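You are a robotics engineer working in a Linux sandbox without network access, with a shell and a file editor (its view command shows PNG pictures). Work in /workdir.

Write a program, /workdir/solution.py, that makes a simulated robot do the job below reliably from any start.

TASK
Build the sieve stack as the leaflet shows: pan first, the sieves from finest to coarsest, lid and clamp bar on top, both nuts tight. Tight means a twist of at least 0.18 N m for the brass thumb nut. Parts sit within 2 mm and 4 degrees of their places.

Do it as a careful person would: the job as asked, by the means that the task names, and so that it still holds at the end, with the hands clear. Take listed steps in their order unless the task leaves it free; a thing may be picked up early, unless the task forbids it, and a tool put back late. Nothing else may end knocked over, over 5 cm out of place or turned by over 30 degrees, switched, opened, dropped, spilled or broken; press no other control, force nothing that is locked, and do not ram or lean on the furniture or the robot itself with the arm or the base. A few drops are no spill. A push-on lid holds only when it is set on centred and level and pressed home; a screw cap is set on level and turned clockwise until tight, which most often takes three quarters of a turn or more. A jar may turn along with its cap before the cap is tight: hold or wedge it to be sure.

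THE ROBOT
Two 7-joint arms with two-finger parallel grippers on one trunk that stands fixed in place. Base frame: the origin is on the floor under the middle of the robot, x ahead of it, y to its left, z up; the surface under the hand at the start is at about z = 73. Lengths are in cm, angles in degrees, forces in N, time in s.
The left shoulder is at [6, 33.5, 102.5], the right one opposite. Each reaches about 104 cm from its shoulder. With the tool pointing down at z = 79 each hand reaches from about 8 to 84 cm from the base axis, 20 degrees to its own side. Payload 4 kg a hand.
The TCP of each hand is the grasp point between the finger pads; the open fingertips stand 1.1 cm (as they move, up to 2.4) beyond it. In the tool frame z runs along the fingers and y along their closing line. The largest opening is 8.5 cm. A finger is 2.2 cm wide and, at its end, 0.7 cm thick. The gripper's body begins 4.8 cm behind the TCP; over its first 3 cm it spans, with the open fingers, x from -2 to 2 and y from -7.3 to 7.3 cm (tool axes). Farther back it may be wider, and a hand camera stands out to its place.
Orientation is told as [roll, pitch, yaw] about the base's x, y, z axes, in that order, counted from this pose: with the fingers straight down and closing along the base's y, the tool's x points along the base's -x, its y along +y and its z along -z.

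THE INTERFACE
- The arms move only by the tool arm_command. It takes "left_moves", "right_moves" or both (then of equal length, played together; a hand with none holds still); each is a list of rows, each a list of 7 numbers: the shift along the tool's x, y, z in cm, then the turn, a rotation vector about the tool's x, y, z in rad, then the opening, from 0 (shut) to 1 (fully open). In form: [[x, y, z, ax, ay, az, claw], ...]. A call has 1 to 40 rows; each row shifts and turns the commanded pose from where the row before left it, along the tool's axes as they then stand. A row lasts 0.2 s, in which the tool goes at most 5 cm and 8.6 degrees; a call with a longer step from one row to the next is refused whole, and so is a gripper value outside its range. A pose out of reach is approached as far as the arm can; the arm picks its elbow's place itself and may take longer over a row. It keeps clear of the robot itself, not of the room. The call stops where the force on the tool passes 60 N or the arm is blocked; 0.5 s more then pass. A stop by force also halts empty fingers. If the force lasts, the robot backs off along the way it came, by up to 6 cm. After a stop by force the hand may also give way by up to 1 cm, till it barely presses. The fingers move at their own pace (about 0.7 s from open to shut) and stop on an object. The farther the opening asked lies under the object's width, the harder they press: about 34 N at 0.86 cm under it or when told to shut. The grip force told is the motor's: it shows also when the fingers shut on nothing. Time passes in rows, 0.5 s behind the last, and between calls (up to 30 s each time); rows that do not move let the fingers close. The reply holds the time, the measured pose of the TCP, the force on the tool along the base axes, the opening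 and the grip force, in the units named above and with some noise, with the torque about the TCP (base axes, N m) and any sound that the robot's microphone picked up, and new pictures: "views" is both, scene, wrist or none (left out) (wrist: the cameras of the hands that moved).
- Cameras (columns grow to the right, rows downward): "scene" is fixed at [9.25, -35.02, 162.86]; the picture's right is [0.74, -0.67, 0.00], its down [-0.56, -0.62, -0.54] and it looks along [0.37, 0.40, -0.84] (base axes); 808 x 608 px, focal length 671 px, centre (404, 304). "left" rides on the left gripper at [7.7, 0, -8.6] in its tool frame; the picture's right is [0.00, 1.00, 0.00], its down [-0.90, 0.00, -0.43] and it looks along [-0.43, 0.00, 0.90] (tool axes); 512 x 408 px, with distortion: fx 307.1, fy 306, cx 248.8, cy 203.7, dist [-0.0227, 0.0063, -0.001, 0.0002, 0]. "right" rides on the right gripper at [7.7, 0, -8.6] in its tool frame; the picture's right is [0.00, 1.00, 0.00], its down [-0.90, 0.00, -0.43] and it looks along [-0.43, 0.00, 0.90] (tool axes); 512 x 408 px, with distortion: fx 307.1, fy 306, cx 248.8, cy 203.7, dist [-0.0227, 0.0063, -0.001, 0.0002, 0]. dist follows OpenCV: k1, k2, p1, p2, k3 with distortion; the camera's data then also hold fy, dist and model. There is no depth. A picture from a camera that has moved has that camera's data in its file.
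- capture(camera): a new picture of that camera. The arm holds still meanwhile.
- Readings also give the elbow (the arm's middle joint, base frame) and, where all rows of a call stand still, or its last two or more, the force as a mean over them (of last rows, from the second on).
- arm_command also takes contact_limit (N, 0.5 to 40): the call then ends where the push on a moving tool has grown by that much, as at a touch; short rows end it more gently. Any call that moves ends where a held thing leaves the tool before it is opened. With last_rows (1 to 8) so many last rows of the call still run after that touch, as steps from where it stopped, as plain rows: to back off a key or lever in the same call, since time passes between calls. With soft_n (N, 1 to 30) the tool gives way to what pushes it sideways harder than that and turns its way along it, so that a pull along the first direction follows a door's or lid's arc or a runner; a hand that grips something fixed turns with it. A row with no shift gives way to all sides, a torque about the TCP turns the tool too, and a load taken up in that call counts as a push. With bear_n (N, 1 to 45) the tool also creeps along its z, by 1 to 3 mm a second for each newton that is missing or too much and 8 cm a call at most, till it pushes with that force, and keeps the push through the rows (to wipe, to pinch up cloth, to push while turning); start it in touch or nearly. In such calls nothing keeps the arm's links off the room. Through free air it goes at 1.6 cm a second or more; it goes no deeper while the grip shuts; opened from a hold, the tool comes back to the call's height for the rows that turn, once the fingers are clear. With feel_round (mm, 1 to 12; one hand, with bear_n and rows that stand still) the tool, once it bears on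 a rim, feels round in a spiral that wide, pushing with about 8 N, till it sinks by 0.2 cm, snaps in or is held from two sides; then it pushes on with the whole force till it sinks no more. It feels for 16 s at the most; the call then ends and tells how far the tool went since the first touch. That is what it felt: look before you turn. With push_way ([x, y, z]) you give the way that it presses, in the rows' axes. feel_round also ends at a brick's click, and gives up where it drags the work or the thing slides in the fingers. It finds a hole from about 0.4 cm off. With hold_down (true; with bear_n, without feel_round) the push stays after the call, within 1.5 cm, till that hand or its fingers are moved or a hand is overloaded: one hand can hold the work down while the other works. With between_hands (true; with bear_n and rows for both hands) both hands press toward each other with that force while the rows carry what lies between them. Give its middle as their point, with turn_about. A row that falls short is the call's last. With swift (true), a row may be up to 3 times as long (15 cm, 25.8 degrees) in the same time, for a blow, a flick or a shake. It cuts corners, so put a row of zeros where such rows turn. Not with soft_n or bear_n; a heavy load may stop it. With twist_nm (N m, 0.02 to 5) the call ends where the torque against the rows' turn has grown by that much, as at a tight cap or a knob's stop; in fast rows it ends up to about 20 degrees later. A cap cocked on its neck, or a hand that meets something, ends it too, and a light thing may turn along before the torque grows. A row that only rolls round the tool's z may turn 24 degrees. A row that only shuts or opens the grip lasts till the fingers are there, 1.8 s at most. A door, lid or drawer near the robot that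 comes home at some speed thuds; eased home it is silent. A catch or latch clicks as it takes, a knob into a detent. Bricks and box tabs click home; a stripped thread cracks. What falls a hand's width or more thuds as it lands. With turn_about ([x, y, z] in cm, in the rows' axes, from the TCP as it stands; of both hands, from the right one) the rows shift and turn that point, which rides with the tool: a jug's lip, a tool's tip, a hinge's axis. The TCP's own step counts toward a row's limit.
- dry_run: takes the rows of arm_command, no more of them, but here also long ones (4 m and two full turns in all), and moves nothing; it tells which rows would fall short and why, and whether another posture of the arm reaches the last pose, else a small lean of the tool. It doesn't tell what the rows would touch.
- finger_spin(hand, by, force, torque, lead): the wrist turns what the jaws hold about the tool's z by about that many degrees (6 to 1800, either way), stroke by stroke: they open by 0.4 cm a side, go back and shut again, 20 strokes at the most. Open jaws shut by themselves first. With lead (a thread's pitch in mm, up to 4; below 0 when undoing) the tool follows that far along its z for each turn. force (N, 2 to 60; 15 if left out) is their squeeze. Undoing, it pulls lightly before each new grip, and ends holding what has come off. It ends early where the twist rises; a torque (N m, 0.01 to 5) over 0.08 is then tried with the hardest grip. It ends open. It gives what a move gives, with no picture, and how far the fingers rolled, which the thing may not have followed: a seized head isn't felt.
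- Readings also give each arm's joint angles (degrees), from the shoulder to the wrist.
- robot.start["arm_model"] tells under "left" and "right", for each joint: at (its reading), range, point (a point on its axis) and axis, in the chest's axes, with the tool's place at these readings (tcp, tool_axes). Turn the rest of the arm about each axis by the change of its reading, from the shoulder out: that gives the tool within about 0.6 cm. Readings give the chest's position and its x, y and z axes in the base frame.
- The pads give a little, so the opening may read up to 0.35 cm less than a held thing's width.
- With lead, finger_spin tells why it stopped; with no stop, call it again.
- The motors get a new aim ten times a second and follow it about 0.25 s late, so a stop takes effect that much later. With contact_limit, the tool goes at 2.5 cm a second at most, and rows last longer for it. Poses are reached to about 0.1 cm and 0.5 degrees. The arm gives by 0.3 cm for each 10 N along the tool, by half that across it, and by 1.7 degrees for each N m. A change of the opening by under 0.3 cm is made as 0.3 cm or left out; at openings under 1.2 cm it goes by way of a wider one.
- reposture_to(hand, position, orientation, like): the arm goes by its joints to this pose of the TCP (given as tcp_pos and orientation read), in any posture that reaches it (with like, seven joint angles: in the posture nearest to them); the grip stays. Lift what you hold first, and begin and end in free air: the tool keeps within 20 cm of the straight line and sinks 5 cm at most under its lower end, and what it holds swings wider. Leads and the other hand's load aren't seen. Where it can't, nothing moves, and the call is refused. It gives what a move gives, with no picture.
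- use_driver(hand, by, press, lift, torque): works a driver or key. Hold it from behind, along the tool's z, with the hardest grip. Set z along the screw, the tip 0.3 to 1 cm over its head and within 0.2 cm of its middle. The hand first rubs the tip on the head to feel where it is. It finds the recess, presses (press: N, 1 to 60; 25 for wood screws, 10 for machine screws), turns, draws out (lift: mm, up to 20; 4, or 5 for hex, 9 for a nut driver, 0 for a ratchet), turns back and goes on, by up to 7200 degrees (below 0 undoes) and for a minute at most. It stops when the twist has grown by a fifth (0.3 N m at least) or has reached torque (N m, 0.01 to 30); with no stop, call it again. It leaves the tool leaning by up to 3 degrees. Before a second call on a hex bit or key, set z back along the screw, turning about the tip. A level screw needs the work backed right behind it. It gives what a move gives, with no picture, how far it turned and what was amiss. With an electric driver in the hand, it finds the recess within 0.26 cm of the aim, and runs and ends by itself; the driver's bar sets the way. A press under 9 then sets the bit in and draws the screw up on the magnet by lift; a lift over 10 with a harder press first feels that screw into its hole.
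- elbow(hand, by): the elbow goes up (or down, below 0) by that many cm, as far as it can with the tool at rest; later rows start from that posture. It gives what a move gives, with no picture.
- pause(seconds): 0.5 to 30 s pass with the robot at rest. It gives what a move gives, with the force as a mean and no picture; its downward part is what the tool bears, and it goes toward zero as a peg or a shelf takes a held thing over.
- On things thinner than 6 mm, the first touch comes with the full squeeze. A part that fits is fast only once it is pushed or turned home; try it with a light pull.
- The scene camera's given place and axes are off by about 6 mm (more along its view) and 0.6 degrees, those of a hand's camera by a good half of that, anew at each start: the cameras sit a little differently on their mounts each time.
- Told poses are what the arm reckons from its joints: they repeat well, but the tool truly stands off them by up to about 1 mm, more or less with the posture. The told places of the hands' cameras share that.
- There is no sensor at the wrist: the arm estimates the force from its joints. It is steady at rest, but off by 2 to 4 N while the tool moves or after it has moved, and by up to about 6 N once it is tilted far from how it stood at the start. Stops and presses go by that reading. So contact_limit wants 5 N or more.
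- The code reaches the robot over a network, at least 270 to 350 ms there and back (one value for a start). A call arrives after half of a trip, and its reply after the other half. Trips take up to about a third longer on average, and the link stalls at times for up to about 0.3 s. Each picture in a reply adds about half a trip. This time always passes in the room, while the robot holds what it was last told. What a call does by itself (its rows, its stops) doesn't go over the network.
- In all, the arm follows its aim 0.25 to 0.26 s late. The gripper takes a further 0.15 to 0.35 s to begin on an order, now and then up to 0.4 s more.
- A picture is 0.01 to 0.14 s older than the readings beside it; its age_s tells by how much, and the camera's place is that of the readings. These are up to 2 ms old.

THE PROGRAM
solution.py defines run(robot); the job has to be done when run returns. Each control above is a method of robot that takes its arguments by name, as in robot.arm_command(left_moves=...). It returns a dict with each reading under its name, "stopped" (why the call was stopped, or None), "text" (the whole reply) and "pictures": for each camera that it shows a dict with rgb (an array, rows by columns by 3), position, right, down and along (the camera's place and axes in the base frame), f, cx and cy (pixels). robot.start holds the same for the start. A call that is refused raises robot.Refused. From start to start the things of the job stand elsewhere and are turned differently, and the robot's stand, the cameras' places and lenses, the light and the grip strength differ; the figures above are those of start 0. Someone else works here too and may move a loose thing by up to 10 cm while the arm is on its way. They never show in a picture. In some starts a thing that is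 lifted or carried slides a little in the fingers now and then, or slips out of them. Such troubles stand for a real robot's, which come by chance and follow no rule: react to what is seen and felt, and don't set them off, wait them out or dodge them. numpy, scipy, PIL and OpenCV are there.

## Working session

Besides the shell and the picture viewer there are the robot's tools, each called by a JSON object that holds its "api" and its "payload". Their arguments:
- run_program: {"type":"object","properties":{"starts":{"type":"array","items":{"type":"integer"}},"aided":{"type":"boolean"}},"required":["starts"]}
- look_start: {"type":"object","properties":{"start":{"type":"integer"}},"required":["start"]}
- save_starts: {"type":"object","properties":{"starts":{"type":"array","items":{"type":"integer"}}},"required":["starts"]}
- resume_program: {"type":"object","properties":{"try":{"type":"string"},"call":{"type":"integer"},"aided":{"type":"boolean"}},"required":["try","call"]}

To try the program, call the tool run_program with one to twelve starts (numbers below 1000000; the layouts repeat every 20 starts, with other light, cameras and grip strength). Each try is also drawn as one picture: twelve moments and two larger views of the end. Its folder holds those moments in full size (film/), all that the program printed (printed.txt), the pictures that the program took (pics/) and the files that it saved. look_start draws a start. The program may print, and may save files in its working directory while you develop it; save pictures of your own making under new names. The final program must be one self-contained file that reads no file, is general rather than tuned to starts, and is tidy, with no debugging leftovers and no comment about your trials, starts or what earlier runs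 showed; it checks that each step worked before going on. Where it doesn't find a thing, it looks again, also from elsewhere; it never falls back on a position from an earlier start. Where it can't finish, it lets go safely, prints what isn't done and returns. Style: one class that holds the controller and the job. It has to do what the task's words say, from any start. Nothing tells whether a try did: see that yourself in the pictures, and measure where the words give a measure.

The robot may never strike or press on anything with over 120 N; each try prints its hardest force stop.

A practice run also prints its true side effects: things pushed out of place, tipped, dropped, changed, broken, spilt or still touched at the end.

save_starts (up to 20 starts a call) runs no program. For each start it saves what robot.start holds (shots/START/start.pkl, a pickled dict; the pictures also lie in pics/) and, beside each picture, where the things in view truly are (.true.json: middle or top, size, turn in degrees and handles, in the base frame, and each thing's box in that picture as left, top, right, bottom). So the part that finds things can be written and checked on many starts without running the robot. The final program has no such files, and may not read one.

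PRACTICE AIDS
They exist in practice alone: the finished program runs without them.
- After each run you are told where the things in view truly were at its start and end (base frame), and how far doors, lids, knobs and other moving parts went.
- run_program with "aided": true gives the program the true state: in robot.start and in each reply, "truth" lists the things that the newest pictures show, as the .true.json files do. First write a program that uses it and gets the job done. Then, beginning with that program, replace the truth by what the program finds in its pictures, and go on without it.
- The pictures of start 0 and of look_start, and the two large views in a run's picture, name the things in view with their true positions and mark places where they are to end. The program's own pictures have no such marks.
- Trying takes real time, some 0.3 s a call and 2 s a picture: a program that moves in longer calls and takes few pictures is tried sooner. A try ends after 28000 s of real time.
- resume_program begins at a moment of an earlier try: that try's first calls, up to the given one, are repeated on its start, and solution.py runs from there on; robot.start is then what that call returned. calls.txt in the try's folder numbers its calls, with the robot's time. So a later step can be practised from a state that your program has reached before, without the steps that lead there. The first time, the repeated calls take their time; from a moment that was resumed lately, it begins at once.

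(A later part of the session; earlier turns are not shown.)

View /tmp/c331.png

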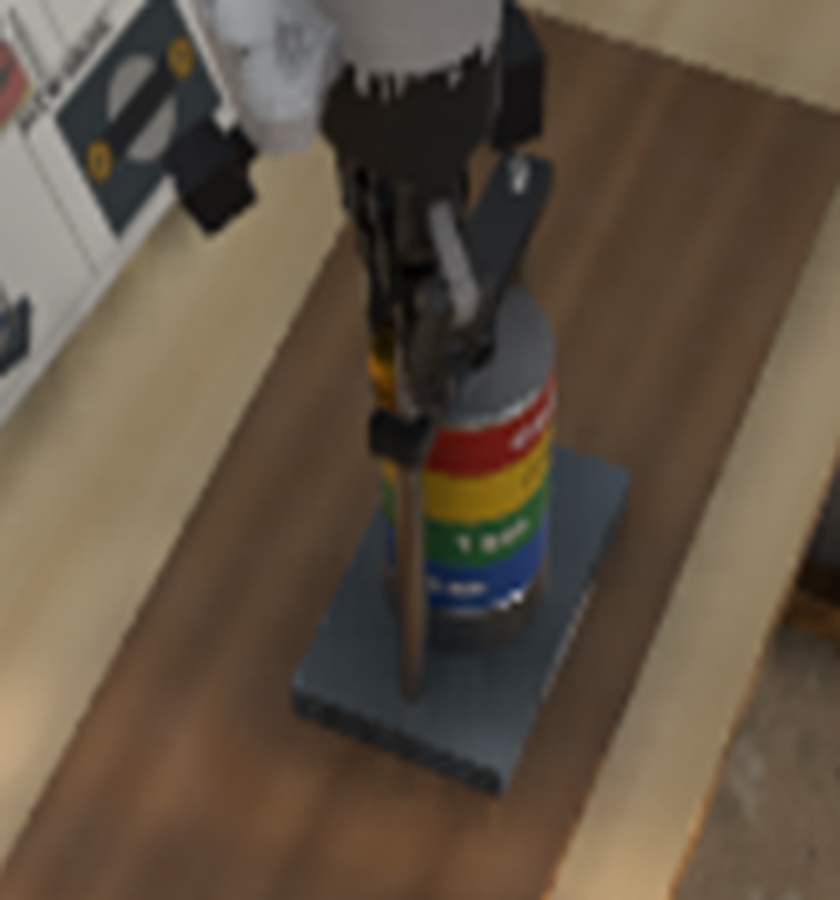

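{"api": "run_program", "payload": {"starts": [401,402,403,407,413,415,417,418,420,431,432,439], "aided": false}}

```text
start 401: the program ran to its end; ended at 906 s after 388 calls; force stops 0; side effects: none; picture: runs/021_start401/film.png
truly, at the start (base frame, cm): bottom pan middle [52.3, -36.6, 75.7], turned 81.0 degrees; finest sieve middle [51.1, 21.5, 75.7], turned 147.0 degrees; fine sieve middle [36.9, -33.8, 75.7], turned -3.0 degrees; medium sieve middle [36.4, 36.5, 75.4], turned 67.0 degrees; coarse sieve middle [38.5, 14.2, 75.7], turned -98.0 degrees; sieve lid middle [58.1, -20.3, 75.2], turned 92.0 degrees; clamp bar middle [58.3, -3.6, 74.6], turned 96.0 degrees; brass thumb nut middle [38.8, 27.7, 75.0], turned 80.0 degrees; brass thumb nut middle [50.6, -23.0, 75.0], turned 89.0 degrees; grader base middle [43.5, -1.0, 83.9], turned -90.0 degrees; sieves board middle [46.5, -1.0, 73.5], turned -90.0 degrees; sieve stack leaflet middle [76.7, -5.1, 86.3], turned -83.0 degrees
truly, at the end (base frame, cm): bottom pan middle [43.5, -0.9, 77.2], turned 115.0 degrees; finest sieve middle [43.5, -1.0, 79.9], turned 116.0 degrees; fine sieve middle [43.6, -1.0, 82.6], turned 27.0 degrees; medium sieve middle [43.6, -1.0, 85.3], turned -5.0 degrees; coarse sieve middle [43.5, -0.9, 88.0], turned -96.0 degrees; sieve lid middle [43.5, -0.9, 90.2], turned 119.0 degrees; clamp bar middle [43.6, -0.9, 92.1], turned 90.0 degrees; brass thumb nut middle [43.5, 5.4, 93.7], turned 62.0 degrees; brass thumb nut middle [43.5, -7.4, 93.7], turned 118.0 degrees; grader base middle [43.5, -1.0, 83.9], turned -90.0 degrees; sieves board middle [46.5, -1.0, 73.5], turned -90.0 degrees
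The pan has slipped from the fingers.
Looking for the pan.
Looking for the clamp bar.
The left nut bears a twist of 0.51 N m.
Looking for the right nut.
Looking for the right nut.
The right nut bears a twist of 0.63 N m.
The stack is built and both nuts are tight.

start 402: the program ran to its end; ended at 98 s after 57 calls; force stops 0; side effects: none; picture: runs/021_start402/film.png
truly, at the start (base frame, cm): bottom pan middle [50.2, -23.1, 75.5], turned -3.0 degrees; finest sieve middle [66.6, 32.3, 75.7], turned 99.0 degrees; fine sieve middle [67.2, -21.5, 75.7], turned 155.0 degrees; medium sieve middle [60.3, 52.1, 75.3], turned -59.0 degrees; coarse sieve middle [50.5, 31.5, 75.7], turned -75.0 degrees; sieve lid middle [67.8, -1.0, 75.2], turned 166.0 degrees; clamp bar middle [65.0, 14.0, 74.6], turned -90.0 degrees; brass thumb nut middle [66.7, 41.3, 75.0], turned -115.0 degrees; brass thumb nut middle [64.8, -12.0, 75.0], turned -155.0 degrees; grader base middle [53.5, 14.0, 83.9], turned -90.0 degrees; sieves board middle [56.5, 14.0, 73.5], turned -90.0 degrees; sieve stack leaflet middle [86.2, 5.7, 86.3], turned -83.0 degrees
truly, at the end (base frame, cm): bottom pan middle [50.2, -23.1, 75.5], turned -3.0 degrees; finest sieve middle [66.6, 32.3, 75.7], turned 99.0 degrees; fine sieve middle [67.2, -21.5, 75.7], turned 155.0 degrees; medium sieve middle [60.3, 52.1, 75.3], turned -59.0 degrees; sieve lid middle [67.8, -1.0, 75.2], turned 166.0 degrees; clamp bar middle [65.0, 14.0, 74.6], turned -90.0 degrees; brass thumb nut middle [64.8, -12.0, 75.0], turned -155.0 degrees; grader base middle [53.5, 14.0, 83.9], turned -90.0 degrees; sieves board middle [56.5, 14.0, 73.5], turned -90.0 degrees
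Stopped: the base was not found again.
Not done: the pan, the finest sieve, the fine sieve, the medium sieve, the coarse sieve, the lid, the clamp bar, the left nut, the right nut, the last check.

start 403: the program ran to its end; ended at 754 s after 302 calls; force stops 0; side effects: none; picture: runs/021_start403/film.png
truly, at the start (base frame, cm): bottom pan middle [50.5, -20.0, 75.7], turned -87.0 degrees; finest sieve middle [71.1, 19.3, 75.7], turned -76.0 degrees; fine sieve middle [54.5, -34.0, 75.7], turned -26.0 degrees; medium sieve middle [63.3, 37.1, 75.3], turned -19.0 degrees; coarse sieve middle [56.6, 17.6, 75.7], turned 92.0 degrees; sieve lid middle [63.4, -21.1, 75.2], turned -108.0 degrees; clamp bar middle [71.3, -4.6, 74.6], turned -113.0 degrees; brass thumb nut middle [59.9, 25.2, 75.0], turned -169.0 degrees; brass thumb nut middle [72.1, -27.6, 75.0], turned 161.0 degrees; grader base middle [58.5, -1.0, 83.9], turned -90.0 degrees; sieves board middle [61.5, -1.0, 73.5], turned -90.0 degrees
truly, at the end (base frame, cm): bottom pan middle [58.6, -0.9, 77.2], turned -86.0 degrees; finest sieve middle [58.6, -0.9, 79.9], turned -86.0 degrees; fine sieve middle [58.6, -0.9, 82.6], turned 4.0 degrees; medium sieve middle [58.6, -0.9, 85.3], turned -62.0 degrees; coarse sieve middle [58.6, -0.9, 88.0], turned 107.0 degrees; sieve lid middle [58.6, -0.9, 90.2], turned -97.0 degrees; clamp bar middle [58.7, -0.9, 92.1], turned -90.0 degrees; brass thumb nut middle [58.6, 5.4, 93.7], turned 161.0 degrees; brass thumb nut middle [58.6, -7.4, 93.7], turned 161.0 degrees; grader base middle [58.6, -1.0, 83.9], turned -90.0 degrees
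The left nut bears a twist of 0.37 N m.
The right nut bears a twist of 0.38 N m.
The stack is built and both nuts are tight.

start 407: the program ran to its end; ended at 832 s after 365 calls; force stops 0; side effects: none; picture: runs/021_start407/film.png
truly, at the start (base frame, cm): bottom pan middle [57.0, -25.6, 75.7], turned 124.0 degrees; finest sieve middle [57.6, 29.2, 75.7], turned -177.0 degrees; fine sieve middle [39.0, -11.4, 75.6], turned 84.0 degrees; medium sieve middle [47.0, 46.4, 75.4], turned 124.0 degrees; coarse sieve middle [38.2, 32.4, 75.4], turned 149.0 degrees; sieve lid middle [53.0, -7.2, 75.2], turned -7.0 degrees; clamp bar middle [60.0, 9.0, 74.6], turned -90.0 degrees; brass thumb nut middle [57.8, 40.3, 75.0], turned -73.0 degrees; brass thumb nut middle [41.5, -27.9, 74.6], turned 72.0 degrees; grader base middle [48.5, 9.0, 83.9], turned -90.0 degrees; sieves board middle [51.5, 9.0, 73.5], turned -90.0 degrees; sieve stack leaflet middle [86.2, 7.9, 86.3], turned -88.0 degrees
truly, at the end (base frame, cm): bottom pan middle [48.7, 9.1, 77.2], turned 154.0 degrees; finest sieve middle [48.6, 9.0, 79.9], turned 154.0 degrees; fine sieve middle [48.7, 9.0, 82.6], turned 24.0 degrees; medium sieve middle [48.7, 9.0, 85.3], turned 65.0 degrees; coarse sieve middle [48.7, 9.0, 88.0], turned 166.0 degrees; sieve lid middle [48.6, 9.1, 90.2], turned 8.0 degrees; clamp bar middle [48.7, 9.0, 92.1], turned -90.0 degrees; brass thumb nut middle [48.6, 15.4, 93.7], turned -123.0 degrees; brass thumb nut middle [48.6, 2.6, 93.7], turned 158.0 degrees; grader base middle [48.6, 9.0, 83.9], turned -90.0 degrees; sieves board middle [51.6, 9.0, 73.5], turned -90.0 degrees
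The left nut bears a twist of 0.44 N m.
Looking for the right nut.
The right nut bears a twist of 0.36 N m.
The stack is built and both nuts are tight.

start 413: the program ran to its end; ended at 789 s after 343 calls; force stops 0; side effects: none; picture: runs/021_start413/film.png
truly, at the start (base frame, cm): bottom pan middle [33.9, -12.6, 75.6], turned -156.0 degrees; finest sieve middle [58.3, 18.9, 75.7], turned 5.0 degrees; fine sieve middle [59.4, -28.3, 75.5], turned -32.0 degrees; medium sieve middle [36.2, 32.9, 75.7], turned 24.0 degrees; coarse sieve middle [40.5, 21.5, 75.7], turned -75.0 degrees; sieve lid middle [56.7, -16.4, 75.2], turned 79.0 degrees; clamp bar middle [58.4, 0.6, 74.6], turned 137.0 degrees; brass thumb nut middle [53.5, 36.7, 75.0], turned -23.0 degrees; brass thumb nut middle [50.2, -30.6, 75.0], turned -75.0 degrees; grader base middle [43.5, 4.0, 83.9], turned -90.0 degrees; sieves board middle [46.5, 4.0, 73.5], turned -90.0 degrees; sieve stack leaflet middle [78.8, -1.0, 86.3], turned -86.0 degrees
truly, at the end (base frame, cm): bottom pan middle [43.3, 4.0, 77.2], turned 146.0 degrees; finest sieve middle [43.3, 3.9, 79.9], turned -24.0 degrees; fine sieve middle [43.4, 3.9, 82.6], turned 15.0 degrees; medium sieve middle [43.3, 3.9, 85.3], turned 12.0 degrees; coarse sieve middle [43.3, 3.9, 88.0], turned -90.0 degrees; sieve lid middle [43.3, 3.9, 90.2], turned 113.0 degrees; clamp bar middle [43.3, 4.0, 92.1], turned 90.0 degrees; brass thumb nut middle [43.4, 10.4, 93.7], turned -70.0 degrees; brass thumb nut middle [43.4, -2.4, 93.7], turned -60.0 degrees; grader base middle [43.4, 4.0, 83.9], turned -90.0 degrees; sieves board middle [46.4, 4.0, 73.5], turned -90.0 degrees
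The left nut bears a twist of 0.43 N m.
The right nut bears a twist of 0.37 N m.
The stack is built and both nuts are tight.

start 415: the program ran to its end; ended at 816 s after 343 calls; force stops 0; side effects: none; picture: runs/021_start415/film.png
truly, at the start (base frame, cm): bottom pan middle [60.9, -6.8, 75.7], turned 25.0 degrees; finest sieve middle [62.4, 32.7, 75.7], turned -132.0 degrees; fine sieve middle [58.9, -22.6, 75.7], turned 13.0 degrees; medium sieve middle [64.5, 46.2, 75.5], turned -113.0 degrees; coarse sieve middle [50.3, 27.1, 75.7], turned 13.0 degrees; sieve lid middle [74.7, -6.7, 75.0], turned -150.0 degrees; clamp bar middle [73.6, 13.4, 74.6], turned -56.0 degrees; brass thumb nut middle [74.7, 37.1, 74.5], turned -27.0 degrees; brass thumb nut middle [72.3, -17.6, 75.0], turned 30.0 degrees; grader base middle [58.5, 9.0, 83.9], turned -90.0 degrees; sieves board middle [61.5, 9.0, 73.5], turned -90.0 degrees
truly, at the end (base frame, cm): bottom pan middle [58.5, 9.0, 77.2], turned 10.0 degrees; finest sieve middle [58.4, 9.0, 79.9], turned -161.0 degrees; fine sieve middle [58.4, 9.0, 82.6], turned 27.0 degrees; medium sieve middle [58.5, 9.0, 85.3], turned -156.0 degrees; coarse sieve middle [58.5, 9.0, 88.0], turned -4.0 degrees; sieve lid middle [58.4, 9.1, 90.2], turned -168.0 degrees; clamp bar middle [58.4, 9.1, 92.1], turned -90.0 degrees; brass thumb nut middle [58.5, 15.4, 93.7], turned -72.0 degrees; brass thumb nut middle [58.5, 2.6, 93.7], turned 44.0 degrees; grader base middle [58.5, 9.0, 83.9], turned -90.0 degrees
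Looking for the left nut.
The left nut bears a twist of 0.32 N m.
Looking for the right nut.
The right nut bears a twist of 0.45 N m.
The stack is built and both nuts are tight.

start 417: the program ran to its end; ended at 735 s after 314 calls; force stops 0; side effects: none; picture: runs/021_start417/film.png
truly, at the start (base frame, cm): bottom pan middle [40.5, -13.5, 75.7], turned -90.0 degrees; finest sieve middle [54.6, 20.6, 75.7], turned -57.0 degrees; fine sieve middle [35.0, -24.4, 75.7], turned 23.0 degrees; medium sieve middle [44.9, 42.9, 75.2], turned 14.0 degrees; coarse sieve middle [36.4, 21.9, 75.7], turned -85.0 degrees; sieve lid middle [54.6, -29.6, 75.2], turned -27.0 degrees; clamp bar middle [55.0, 4.0, 74.6], turned -90.0 degrees; brass thumb nut middle [56.6, 38.5, 75.0], turned 9.0 degrees; brass thumb nut middle [44.8, -24.1, 75.0], turned 101.0 degrees; grader base middle [43.5, 4.0, 83.9], turned -90.0 degrees; sieves board middle [46.5, 4.0, 73.5], turned -90.0 degrees; sieve stack leaflet middle [78.1, 2.9, 86.3], turned -104.0 degrees
truly, at the end (base frame, cm): bottom pan middle [43.5, 4.0, 77.2], turned -90.0 degrees; finest sieve middle [43.5, 4.0, 79.9], turned -87.0 degrees; fine sieve middle [43.5, 4.0, 82.6], turned 42.0 degrees; medium sieve middle [43.4, 4.0, 85.3], turned -42.0 degrees; coarse sieve middle [43.4, 4.0, 88.0], turned -86.0 degrees; sieve lid middle [43.5, 4.0, 90.2], turned 3.0 degrees; clamp bar middle [43.5, 3.9, 92.1], turned -90.0 degrees; brass thumb nut middle [43.5, 10.4, 93.7], turned -37.0 degrees; brass thumb nut middle [43.5, -2.4, 93.7], turned 98.0 degrees; grader base middle [43.5, 4.0, 83.9], turned -90.0 degrees; sieves board middle [46.5, 4.0, 73.5], turned -90.0 degrees
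The left nut bears a twist of 0.42 N m.
The right nut bears a twist of 0.41 N m.
The stack is built and both nuts are tight.

start 418: the program ran to its end; ended at 825 s after 332 calls; force stops 0; side effects: none; picture: runs/021_start418/film.png
truly, at the start (base frame, cm): bottom pan middle [50.5, -23.5, 75.7], turned -90.0 degrees; finest sieve middle [45.8, 30.6, 75.6], turned -176.0 degrees; fine sieve middle [46.7, -35.2, 75.7], turned 85.0 degrees; medium sieve middle [60.3, 31.1, 75.5], turned -75.0 degrees; coarse sieve middle [47.6, 12.2, 75.7], turned 4.0 degrees; sieve lid middle [59.2, -41.4, 75.2], turned 124.0 degrees; clamp bar middle [67.5, -3.8, 74.6], turned -117.0 degrees; brass thumb nut middle [59.8, 19.6, 75.0], turned 79.0 degrees; brass thumb nut middle [69.8, -22.7, 74.5], turned 154.0 degrees; grader base middle [53.5, -6.0, 83.9], turned -90.0 degrees; sieves board middle [56.5, -6.0, 73.5], turned -90.0 degrees
truly, at the end (base frame, cm): bottom pan middle [53.5, -6.0, 77.2], turned -75.0 degrees; finest sieve middle [53.5, -6.0, 79.9], turned 127.0 degrees; fine sieve middle [53.5, -6.0, 82.6], turned 116.0 degrees; medium sieve middle [53.4, -6.0, 85.3], turned -130.0 degrees; coarse sieve middle [53.5, -6.0, 88.0], turned -10.0 degrees; sieve lid middle [53.5, -6.0, 90.2], turned 153.0 degrees; clamp bar middle [53.5, -6.0, 92.1], turned -91.0 degrees; brass thumb nut middle [53.5, 0.4, 93.7], turned 44.0 degrees; brass thumb nut middle [53.5, -12.4, 93.7], turned 165.0 degrees; grader base middle [53.5, -6.0, 83.9], turned -90.0 degrees
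The left nut bears a twist of 0.45 N m.
Looking for the right nut.
The right nut bears a twist of 0.49 N m.
The stack is built and both nuts are tight.

start 420: the program ran to its end; ended at 865 s after 367 calls; force stops 0; side effects: none; picture: runs/021_start420/film.png
truly, at the start (base frame, cm): bottom pan middle [43.0, -18.4, 75.7], turned 19.0 degrees; finest sieve middle [61.9, 19.2, 75.7], turned 8.0 degrees; fine sieve middle [44.4, -30.5, 75.7], turned 107.0 degrees; medium sieve middle [52.3, 38.3, 75.7], turned -161.0 degrees; coarse sieve middle [45.5, 21.5, 75.7], turned -75.0 degrees; sieve lid middle [56.1, -21.2, 75.2], turned 59.0 degrees; clamp bar middle [61.4, 1.8, 74.6], turned -55.0 degrees; brass thumb nut middle [64.9, 29.9, 74.5], turned 148.0 degrees; brass thumb nut middle [65.6, -31.3, 74.5], turned 82.0 degrees; grader base middle [48.5, 4.0, 83.9], turned -90.0 degrees; sieves board middle [51.5, 4.0, 73.5], turned -90.0 degrees
truly, at the end (base frame, cm): bottom pan middle [48.5, 4.1, 77.2], turned 32.0 degrees; finest sieve middle [48.5, 4.0, 79.9], turned -8.0 degrees; fine sieve middle [48.5, 4.0, 82.6], turned 136.0 degrees; medium sieve middle [48.5, 4.0, 85.3], turned 169.0 degrees; coarse sieve middle [48.4, 4.0, 88.0], turned -90.0 degrees; sieve lid middle [48.4, 4.1, 90.2], turned 74.0 degrees; clamp bar middle [48.5, 4.1, 92.1], turned -90.0 degrees; brass thumb nut middle [48.5, 10.4, 93.7], turned 106.0 degrees; brass thumb nut middle [48.5, -2.4, 93.7], turned -140.0 degrees; grader base middle [48.5, 4.0, 83.9], turned -90.0 degrees; sieves board middle [51.5, 4.0, 73.5], turned -90.0 degrees
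Looking for the left nut.
The left nut bears a twist of 0.43 N m.
Looking for the right nut.
The right nut bears a twist of 0.39 N m.
The stack is built and both nuts are tight.

start 431: the program ran to its end; ended at 917 s after 378 calls; force stops 0; side effects: none; picture: runs/021_start431/film.png
truly, at the start (base frame, cm): bottom pan middle [52.4, -25.4, 75.7], turned -88.0 degrees; finest sieve middle [64.5, 11.7, 75.7], turned 24.0 degrees; fine sieve middle [53.2, -37.8, 75.7], turned -166.0 degrees; medium sieve middle [70.6, 26.2, 75.7], turned 128.0 degrees; coarse sieve middle [50.6, 11.1, 75.7], turned 80.0 degrees; sieve lid middle [66.3, -28.5, 75.2], turned -166.0 degrees; clamp bar middle [73.3, -10.0, 74.6], turned -118.0 degrees; brass thumb nut middle [54.8, 32.3, 74.0], turned -155.0 degrees; brass thumb nut middle [69.7, -36.8, 75.0], turned -73.0 degrees; grader base middle [58.5, -6.0, 83.9], turned -90.0 degrees; sieves board middle [61.5, -6.0, 73.5], turned -90.0 degrees
truly, at the end (base frame, cm): bottom pan middle [58.5, -6.0, 77.2], turned -72.0 degrees; finest sieve middle [58.4, -6.1, 79.9], turned 10.0 degrees; fine sieve middle [58.5, -6.0, 82.6], turned -132.0 degrees; medium sieve middle [58.5, -6.1, 85.3], turned 108.0 degrees; coarse sieve middle [58.5, -6.1, 88.0], turned 64.0 degrees; sieve lid middle [58.5, -6.1, 90.2], turned -151.0 degrees; clamp bar middle [58.5, -6.0, 92.1], turned -90.0 degrees; brass thumb nut middle [58.5, 0.4, 93.7], turned 174.0 degrees; brass thumb nut middle [58.5, -12.4, 93.7], turned -69.0 degrees; grader base middle [58.5, -6.0, 83.9], turned -90.0 degrees
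The medium sieve has slipped from the fingers.
Looking for the medium sieve.
The left nut bears a twist of 0.32 N m.
The right nut has slipped from the fingers.
Looking for the right nut.
Looking for the right nut.
The right nut bears a twist of 0.38 N m.
The stack is built and both nuts are tight.

start 432: the program ran to its end; ended at 999 s after 406 calls; force stops 0; side effects: none; picture: runs/021_start432/film.png
truly, at the start (base frame, cm): bottom pan middle [54.8, -11.7, 75.7], turned -108.0 degrees; finest sieve middle [66.9, 27.4, 75.7], turned 176.0 degrees; fine sieve middle [62.5, -28.6, 75.7], turned 174.0 degrees; medium sieve middle [52.5, 41.3, 75.4], turned -27.0 degrees; coarse sieve middle [49.7, 19.5, 75.7], turned 70.0 degrees; sieve lid middle [72.9, -12.0, 75.2], turned -59.0 degrees; clamp bar middle [70.0, 4.0, 74.6], turned -90.0 degrees; brass thumb nut middle [66.4, 40.9, 74.6], turned 115.0 degrees; brass thumb nut middle [70.7, -24.0, 75.0], turned 134.0 degrees; grader base middle [58.5, 4.0, 83.9], turned -90.0 degrees; sieves board middle [61.5, 4.0, 73.5], turned -90.0 degrees
truly, at the end (base frame, cm): bottom pan middle [58.6, 4.0, 77.2], turned -173.0 degrees; finest sieve middle [58.6, 4.0, 79.9], turned 146.0 degrees; fine sieve middle [58.5, 4.0, 82.6], turned -156.0 degrees; medium sieve middle [58.6, 4.0, 85.3], turned -85.0 degrees; coarse sieve middle [58.5, 4.0, 88.0], turned 71.0 degrees; sieve lid middle [58.6, 4.0, 90.2], turned -44.0 degrees; clamp bar middle [58.5, 4.0, 92.1], turned -90.0 degrees; brass thumb nut middle [58.5, 10.4, 93.7], turned 136.0 degrees; brass thumb nut middle [58.5, -2.4, 93.7], turned 146.0 degrees; grader base middle [58.5, 4.0, 83.9], turned -90.0 degrees
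The pan has slipped from the fingers.
Looking for the pan.
The left nut has slipped from the fingers.
Looking for the left nut.
Looking for the left nut.
The left nut bears a twist of 0.26 N m.
The right nut bears a twist of 0.24 N m.
The stack is built and both nuts are tight.

start 439: the program ran to its end; ended at 765 s after 331 calls; force stops 0; side effects: none; picture: runs/021_start439/film.png
truly, at the start (base frame, cm): bottom pan middle [33.6, -24.9, 75.5], turned -5.0 degrees; finest sieve middle [56.8, 11.1, 75.7], turned 105.0 degrees; fine sieve middle [38.3, -41.6, 75.7], turned -28.0 degrees; medium sieve middle [38.6, 31.1, 75.5], turned -157.0 degrees; coarse sieve middle [43.5, 8.6, 75.7], turned 104.0 degrees; sieve lid middle [46.1, -21.9, 75.2], turned -173.0 degrees; clamp bar middle [55.0, -6.0, 74.6], turned -90.0 degrees; brass thumb nut middle [50.5, 28.7, 75.0], turned -150.0 degrees; brass thumb nut middle [41.3, -32.9, 75.0], turned -119.0 degrees; grader base middle [43.5, -6.0, 83.9], turned -90.0 degrees; sieve stack leaflet middle [78.7, 4.1, 86.3], turned -88.0 degrees; sieves board middle [46.5, -6.0, 73.5], turned -90.0 degrees
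truly, at the end (base frame, cm): bottom pan middle [43.5, -5.9, 77.2], turned -50.0 degrees; finest sieve middle [43.5, -6.0, 79.9], turned 92.0 degrees; fine sieve middle [43.5, -5.9, 82.6], turned 22.0 degrees; medium sieve middle [43.5, -5.9, 85.3], turned 132.0 degrees; coarse sieve middle [43.4, -5.9, 88.0], turned 91.0 degrees; sieve lid middle [43.4, -6.0, 90.2], turned -158.0 degrees; clamp bar middle [43.5, -6.0, 92.1], turned -91.0 degrees; brass thumb nut middle [43.5, 0.4, 93.7], turned 162.0 degrees; brass thumb nut middle [43.5, -12.4, 93.7], turned -123.0 degrees; grader base middle [43.5, -6.0, 83.9], turned -90.0 degrees; sieves board middle [46.5, -6.0, 73.5], turned -90.0 degrees
The left nut bears a twist of 0.40 N m.
The right nut bears a twist of 0.36 N m.
The stack is built and both nuts are tight.
```

View /workdir/runs/021_start402/film.png

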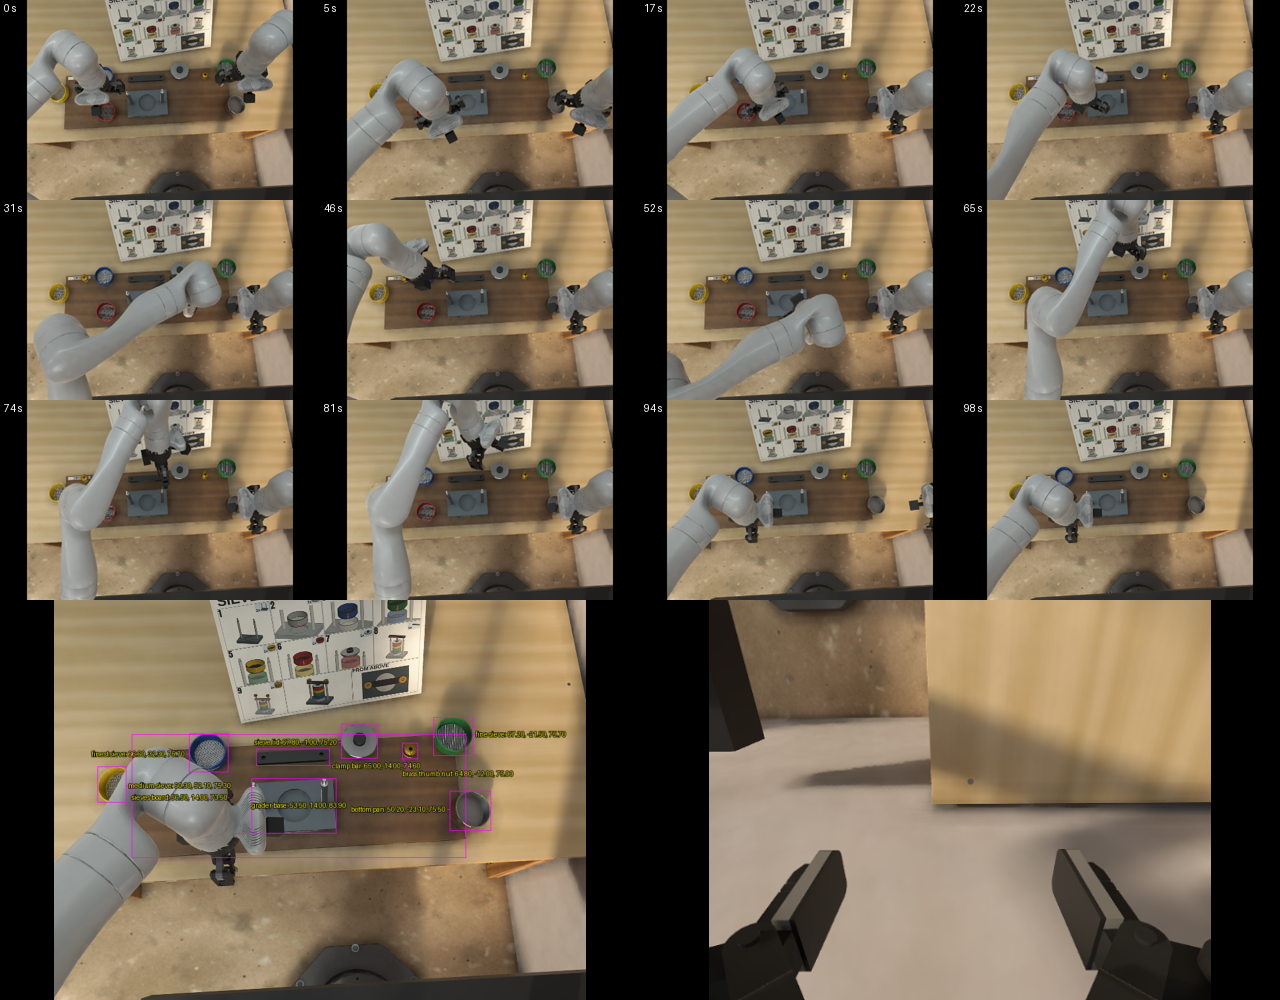

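```bash
cd /workdir && cat runs/021_start402/calls.txt | cut -c1-200; ls runs/021_start402/pics | grep png; ls dev; cat dev/build.sh
```

```text
1 0.2 s dry_run
2 2.1 s arm_command
3 3.5 s dry_run
4 5.3 s arm_command
5 6.7 s dry_run
6 8.8 s elbow
7 10.0 s arm_command
8 11.4 s arm_command
9 12.7 s arm_command
10 14.0 s arm_command
11 14.4 s dry_run
12 16.0 s arm_command
13 16.6 s dry_run
14 19.2 s arm_command
15 19.8 s dry_run
16 22.4 s arm_command
17 23.0 s dry_run
18 25.7 s arm_command
19 26.2 s dry_run
20 31.5 s arm_command
21 32.0 s dry_run
22 34.1 s arm_command
23 34.6 s dry_run
24 37.1 s arm_command
25 38.0 s dry_run
26 40.4 s arm_command
27 41.0 s dry_run
28 45.6 s arm_command
29 46.2 s dry_run
30 51.9 s arm_command
31 55.6 s dry_run
32 58.0 s arm_command
33 58.5 s dry_run
34 61.5 s arm_command
35 62.1 s dry_run
36 65.1 s arm_command
37 65.7 s dry_run
38 68.3 s arm_command
39 68.9 s dry_run
40 73.5 s arm_command
41 74.1 s dry_run
42 77.6 s arm_command
43 78.2 s dry_run
44 80.6 s arm_command
45 81.2 s dry_run
46 83.7 s arm_command
47 85.2 s dry_run
48 88.4 s arm_command
49 88.8 s dry_run
50 90.2 s arm_command
51 91.4 s elbow
52 92.4 s arm_command
53 93.6 s elbow
54 94.6 s arm_command
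55 95.7 s elbow
56 96.8 s arm_command
57 97.8 s arm_command
000_left.png
000_right.png
000_scene.png
002_left.png
004_right.png
014_left.png
017_left.png
019_left.png
022_left.png
024_left.png
027_left.png
029_left.png
032_left.png
034_left.png
037_left.png
040_left.png
043_left.png
045_left.png
048_left.png
050_left.png
053_left.png
055_left.png
058_left.png
base.py
build.sh
cache
calls.py
e1.py
e2.py
e3.py
e4.py
e5.py
e6.py
e7.py
ed.py
err8.pkl
fake.py
geo.py
harness.py
nuts.py
odd.py
p0_head.py
p1_geom.py
p2_track.py
p3_parts.py
p4_plan.py
p5_grasp.py
p6_arm.py
p7_job.py
p9_run.py
sum.sh
t1.py
t10.py
t11.py
t12.py
t13.py
t14.py
t15.py
t16.py
t17.py
t18.py
t19.py
t2.py
t20.py
t21.py
t22.py
t23.py
t24.py
t25.py
t26.py
t27.py
t28.py
t29.py
t3.py
t30.py
t31.py
t32.py
t33.py
t34.py
t35.py
t36.py
t4.py
t5.py
t6.py
t7.py
t8.py
t9.py
tr.sh
util.py
view
x_drop.py
x_noscrew.py
x_nuts.py
x_shove.py
#!/bin/bash
# usage: build.sh [extra files]
cd /workdir; : > solution.py
for f in dev/p[0-9]_*.py; do cat $f >> solution.py; case $f in *p6_*|*p7_*) echo >> solution.py;; *p9_*) ;; *) printf '\n\n' >> solution.py;; esac; done
for f in "$@"; do cat $f >> solution.py; done
python3 -m py_compile solution.py
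```

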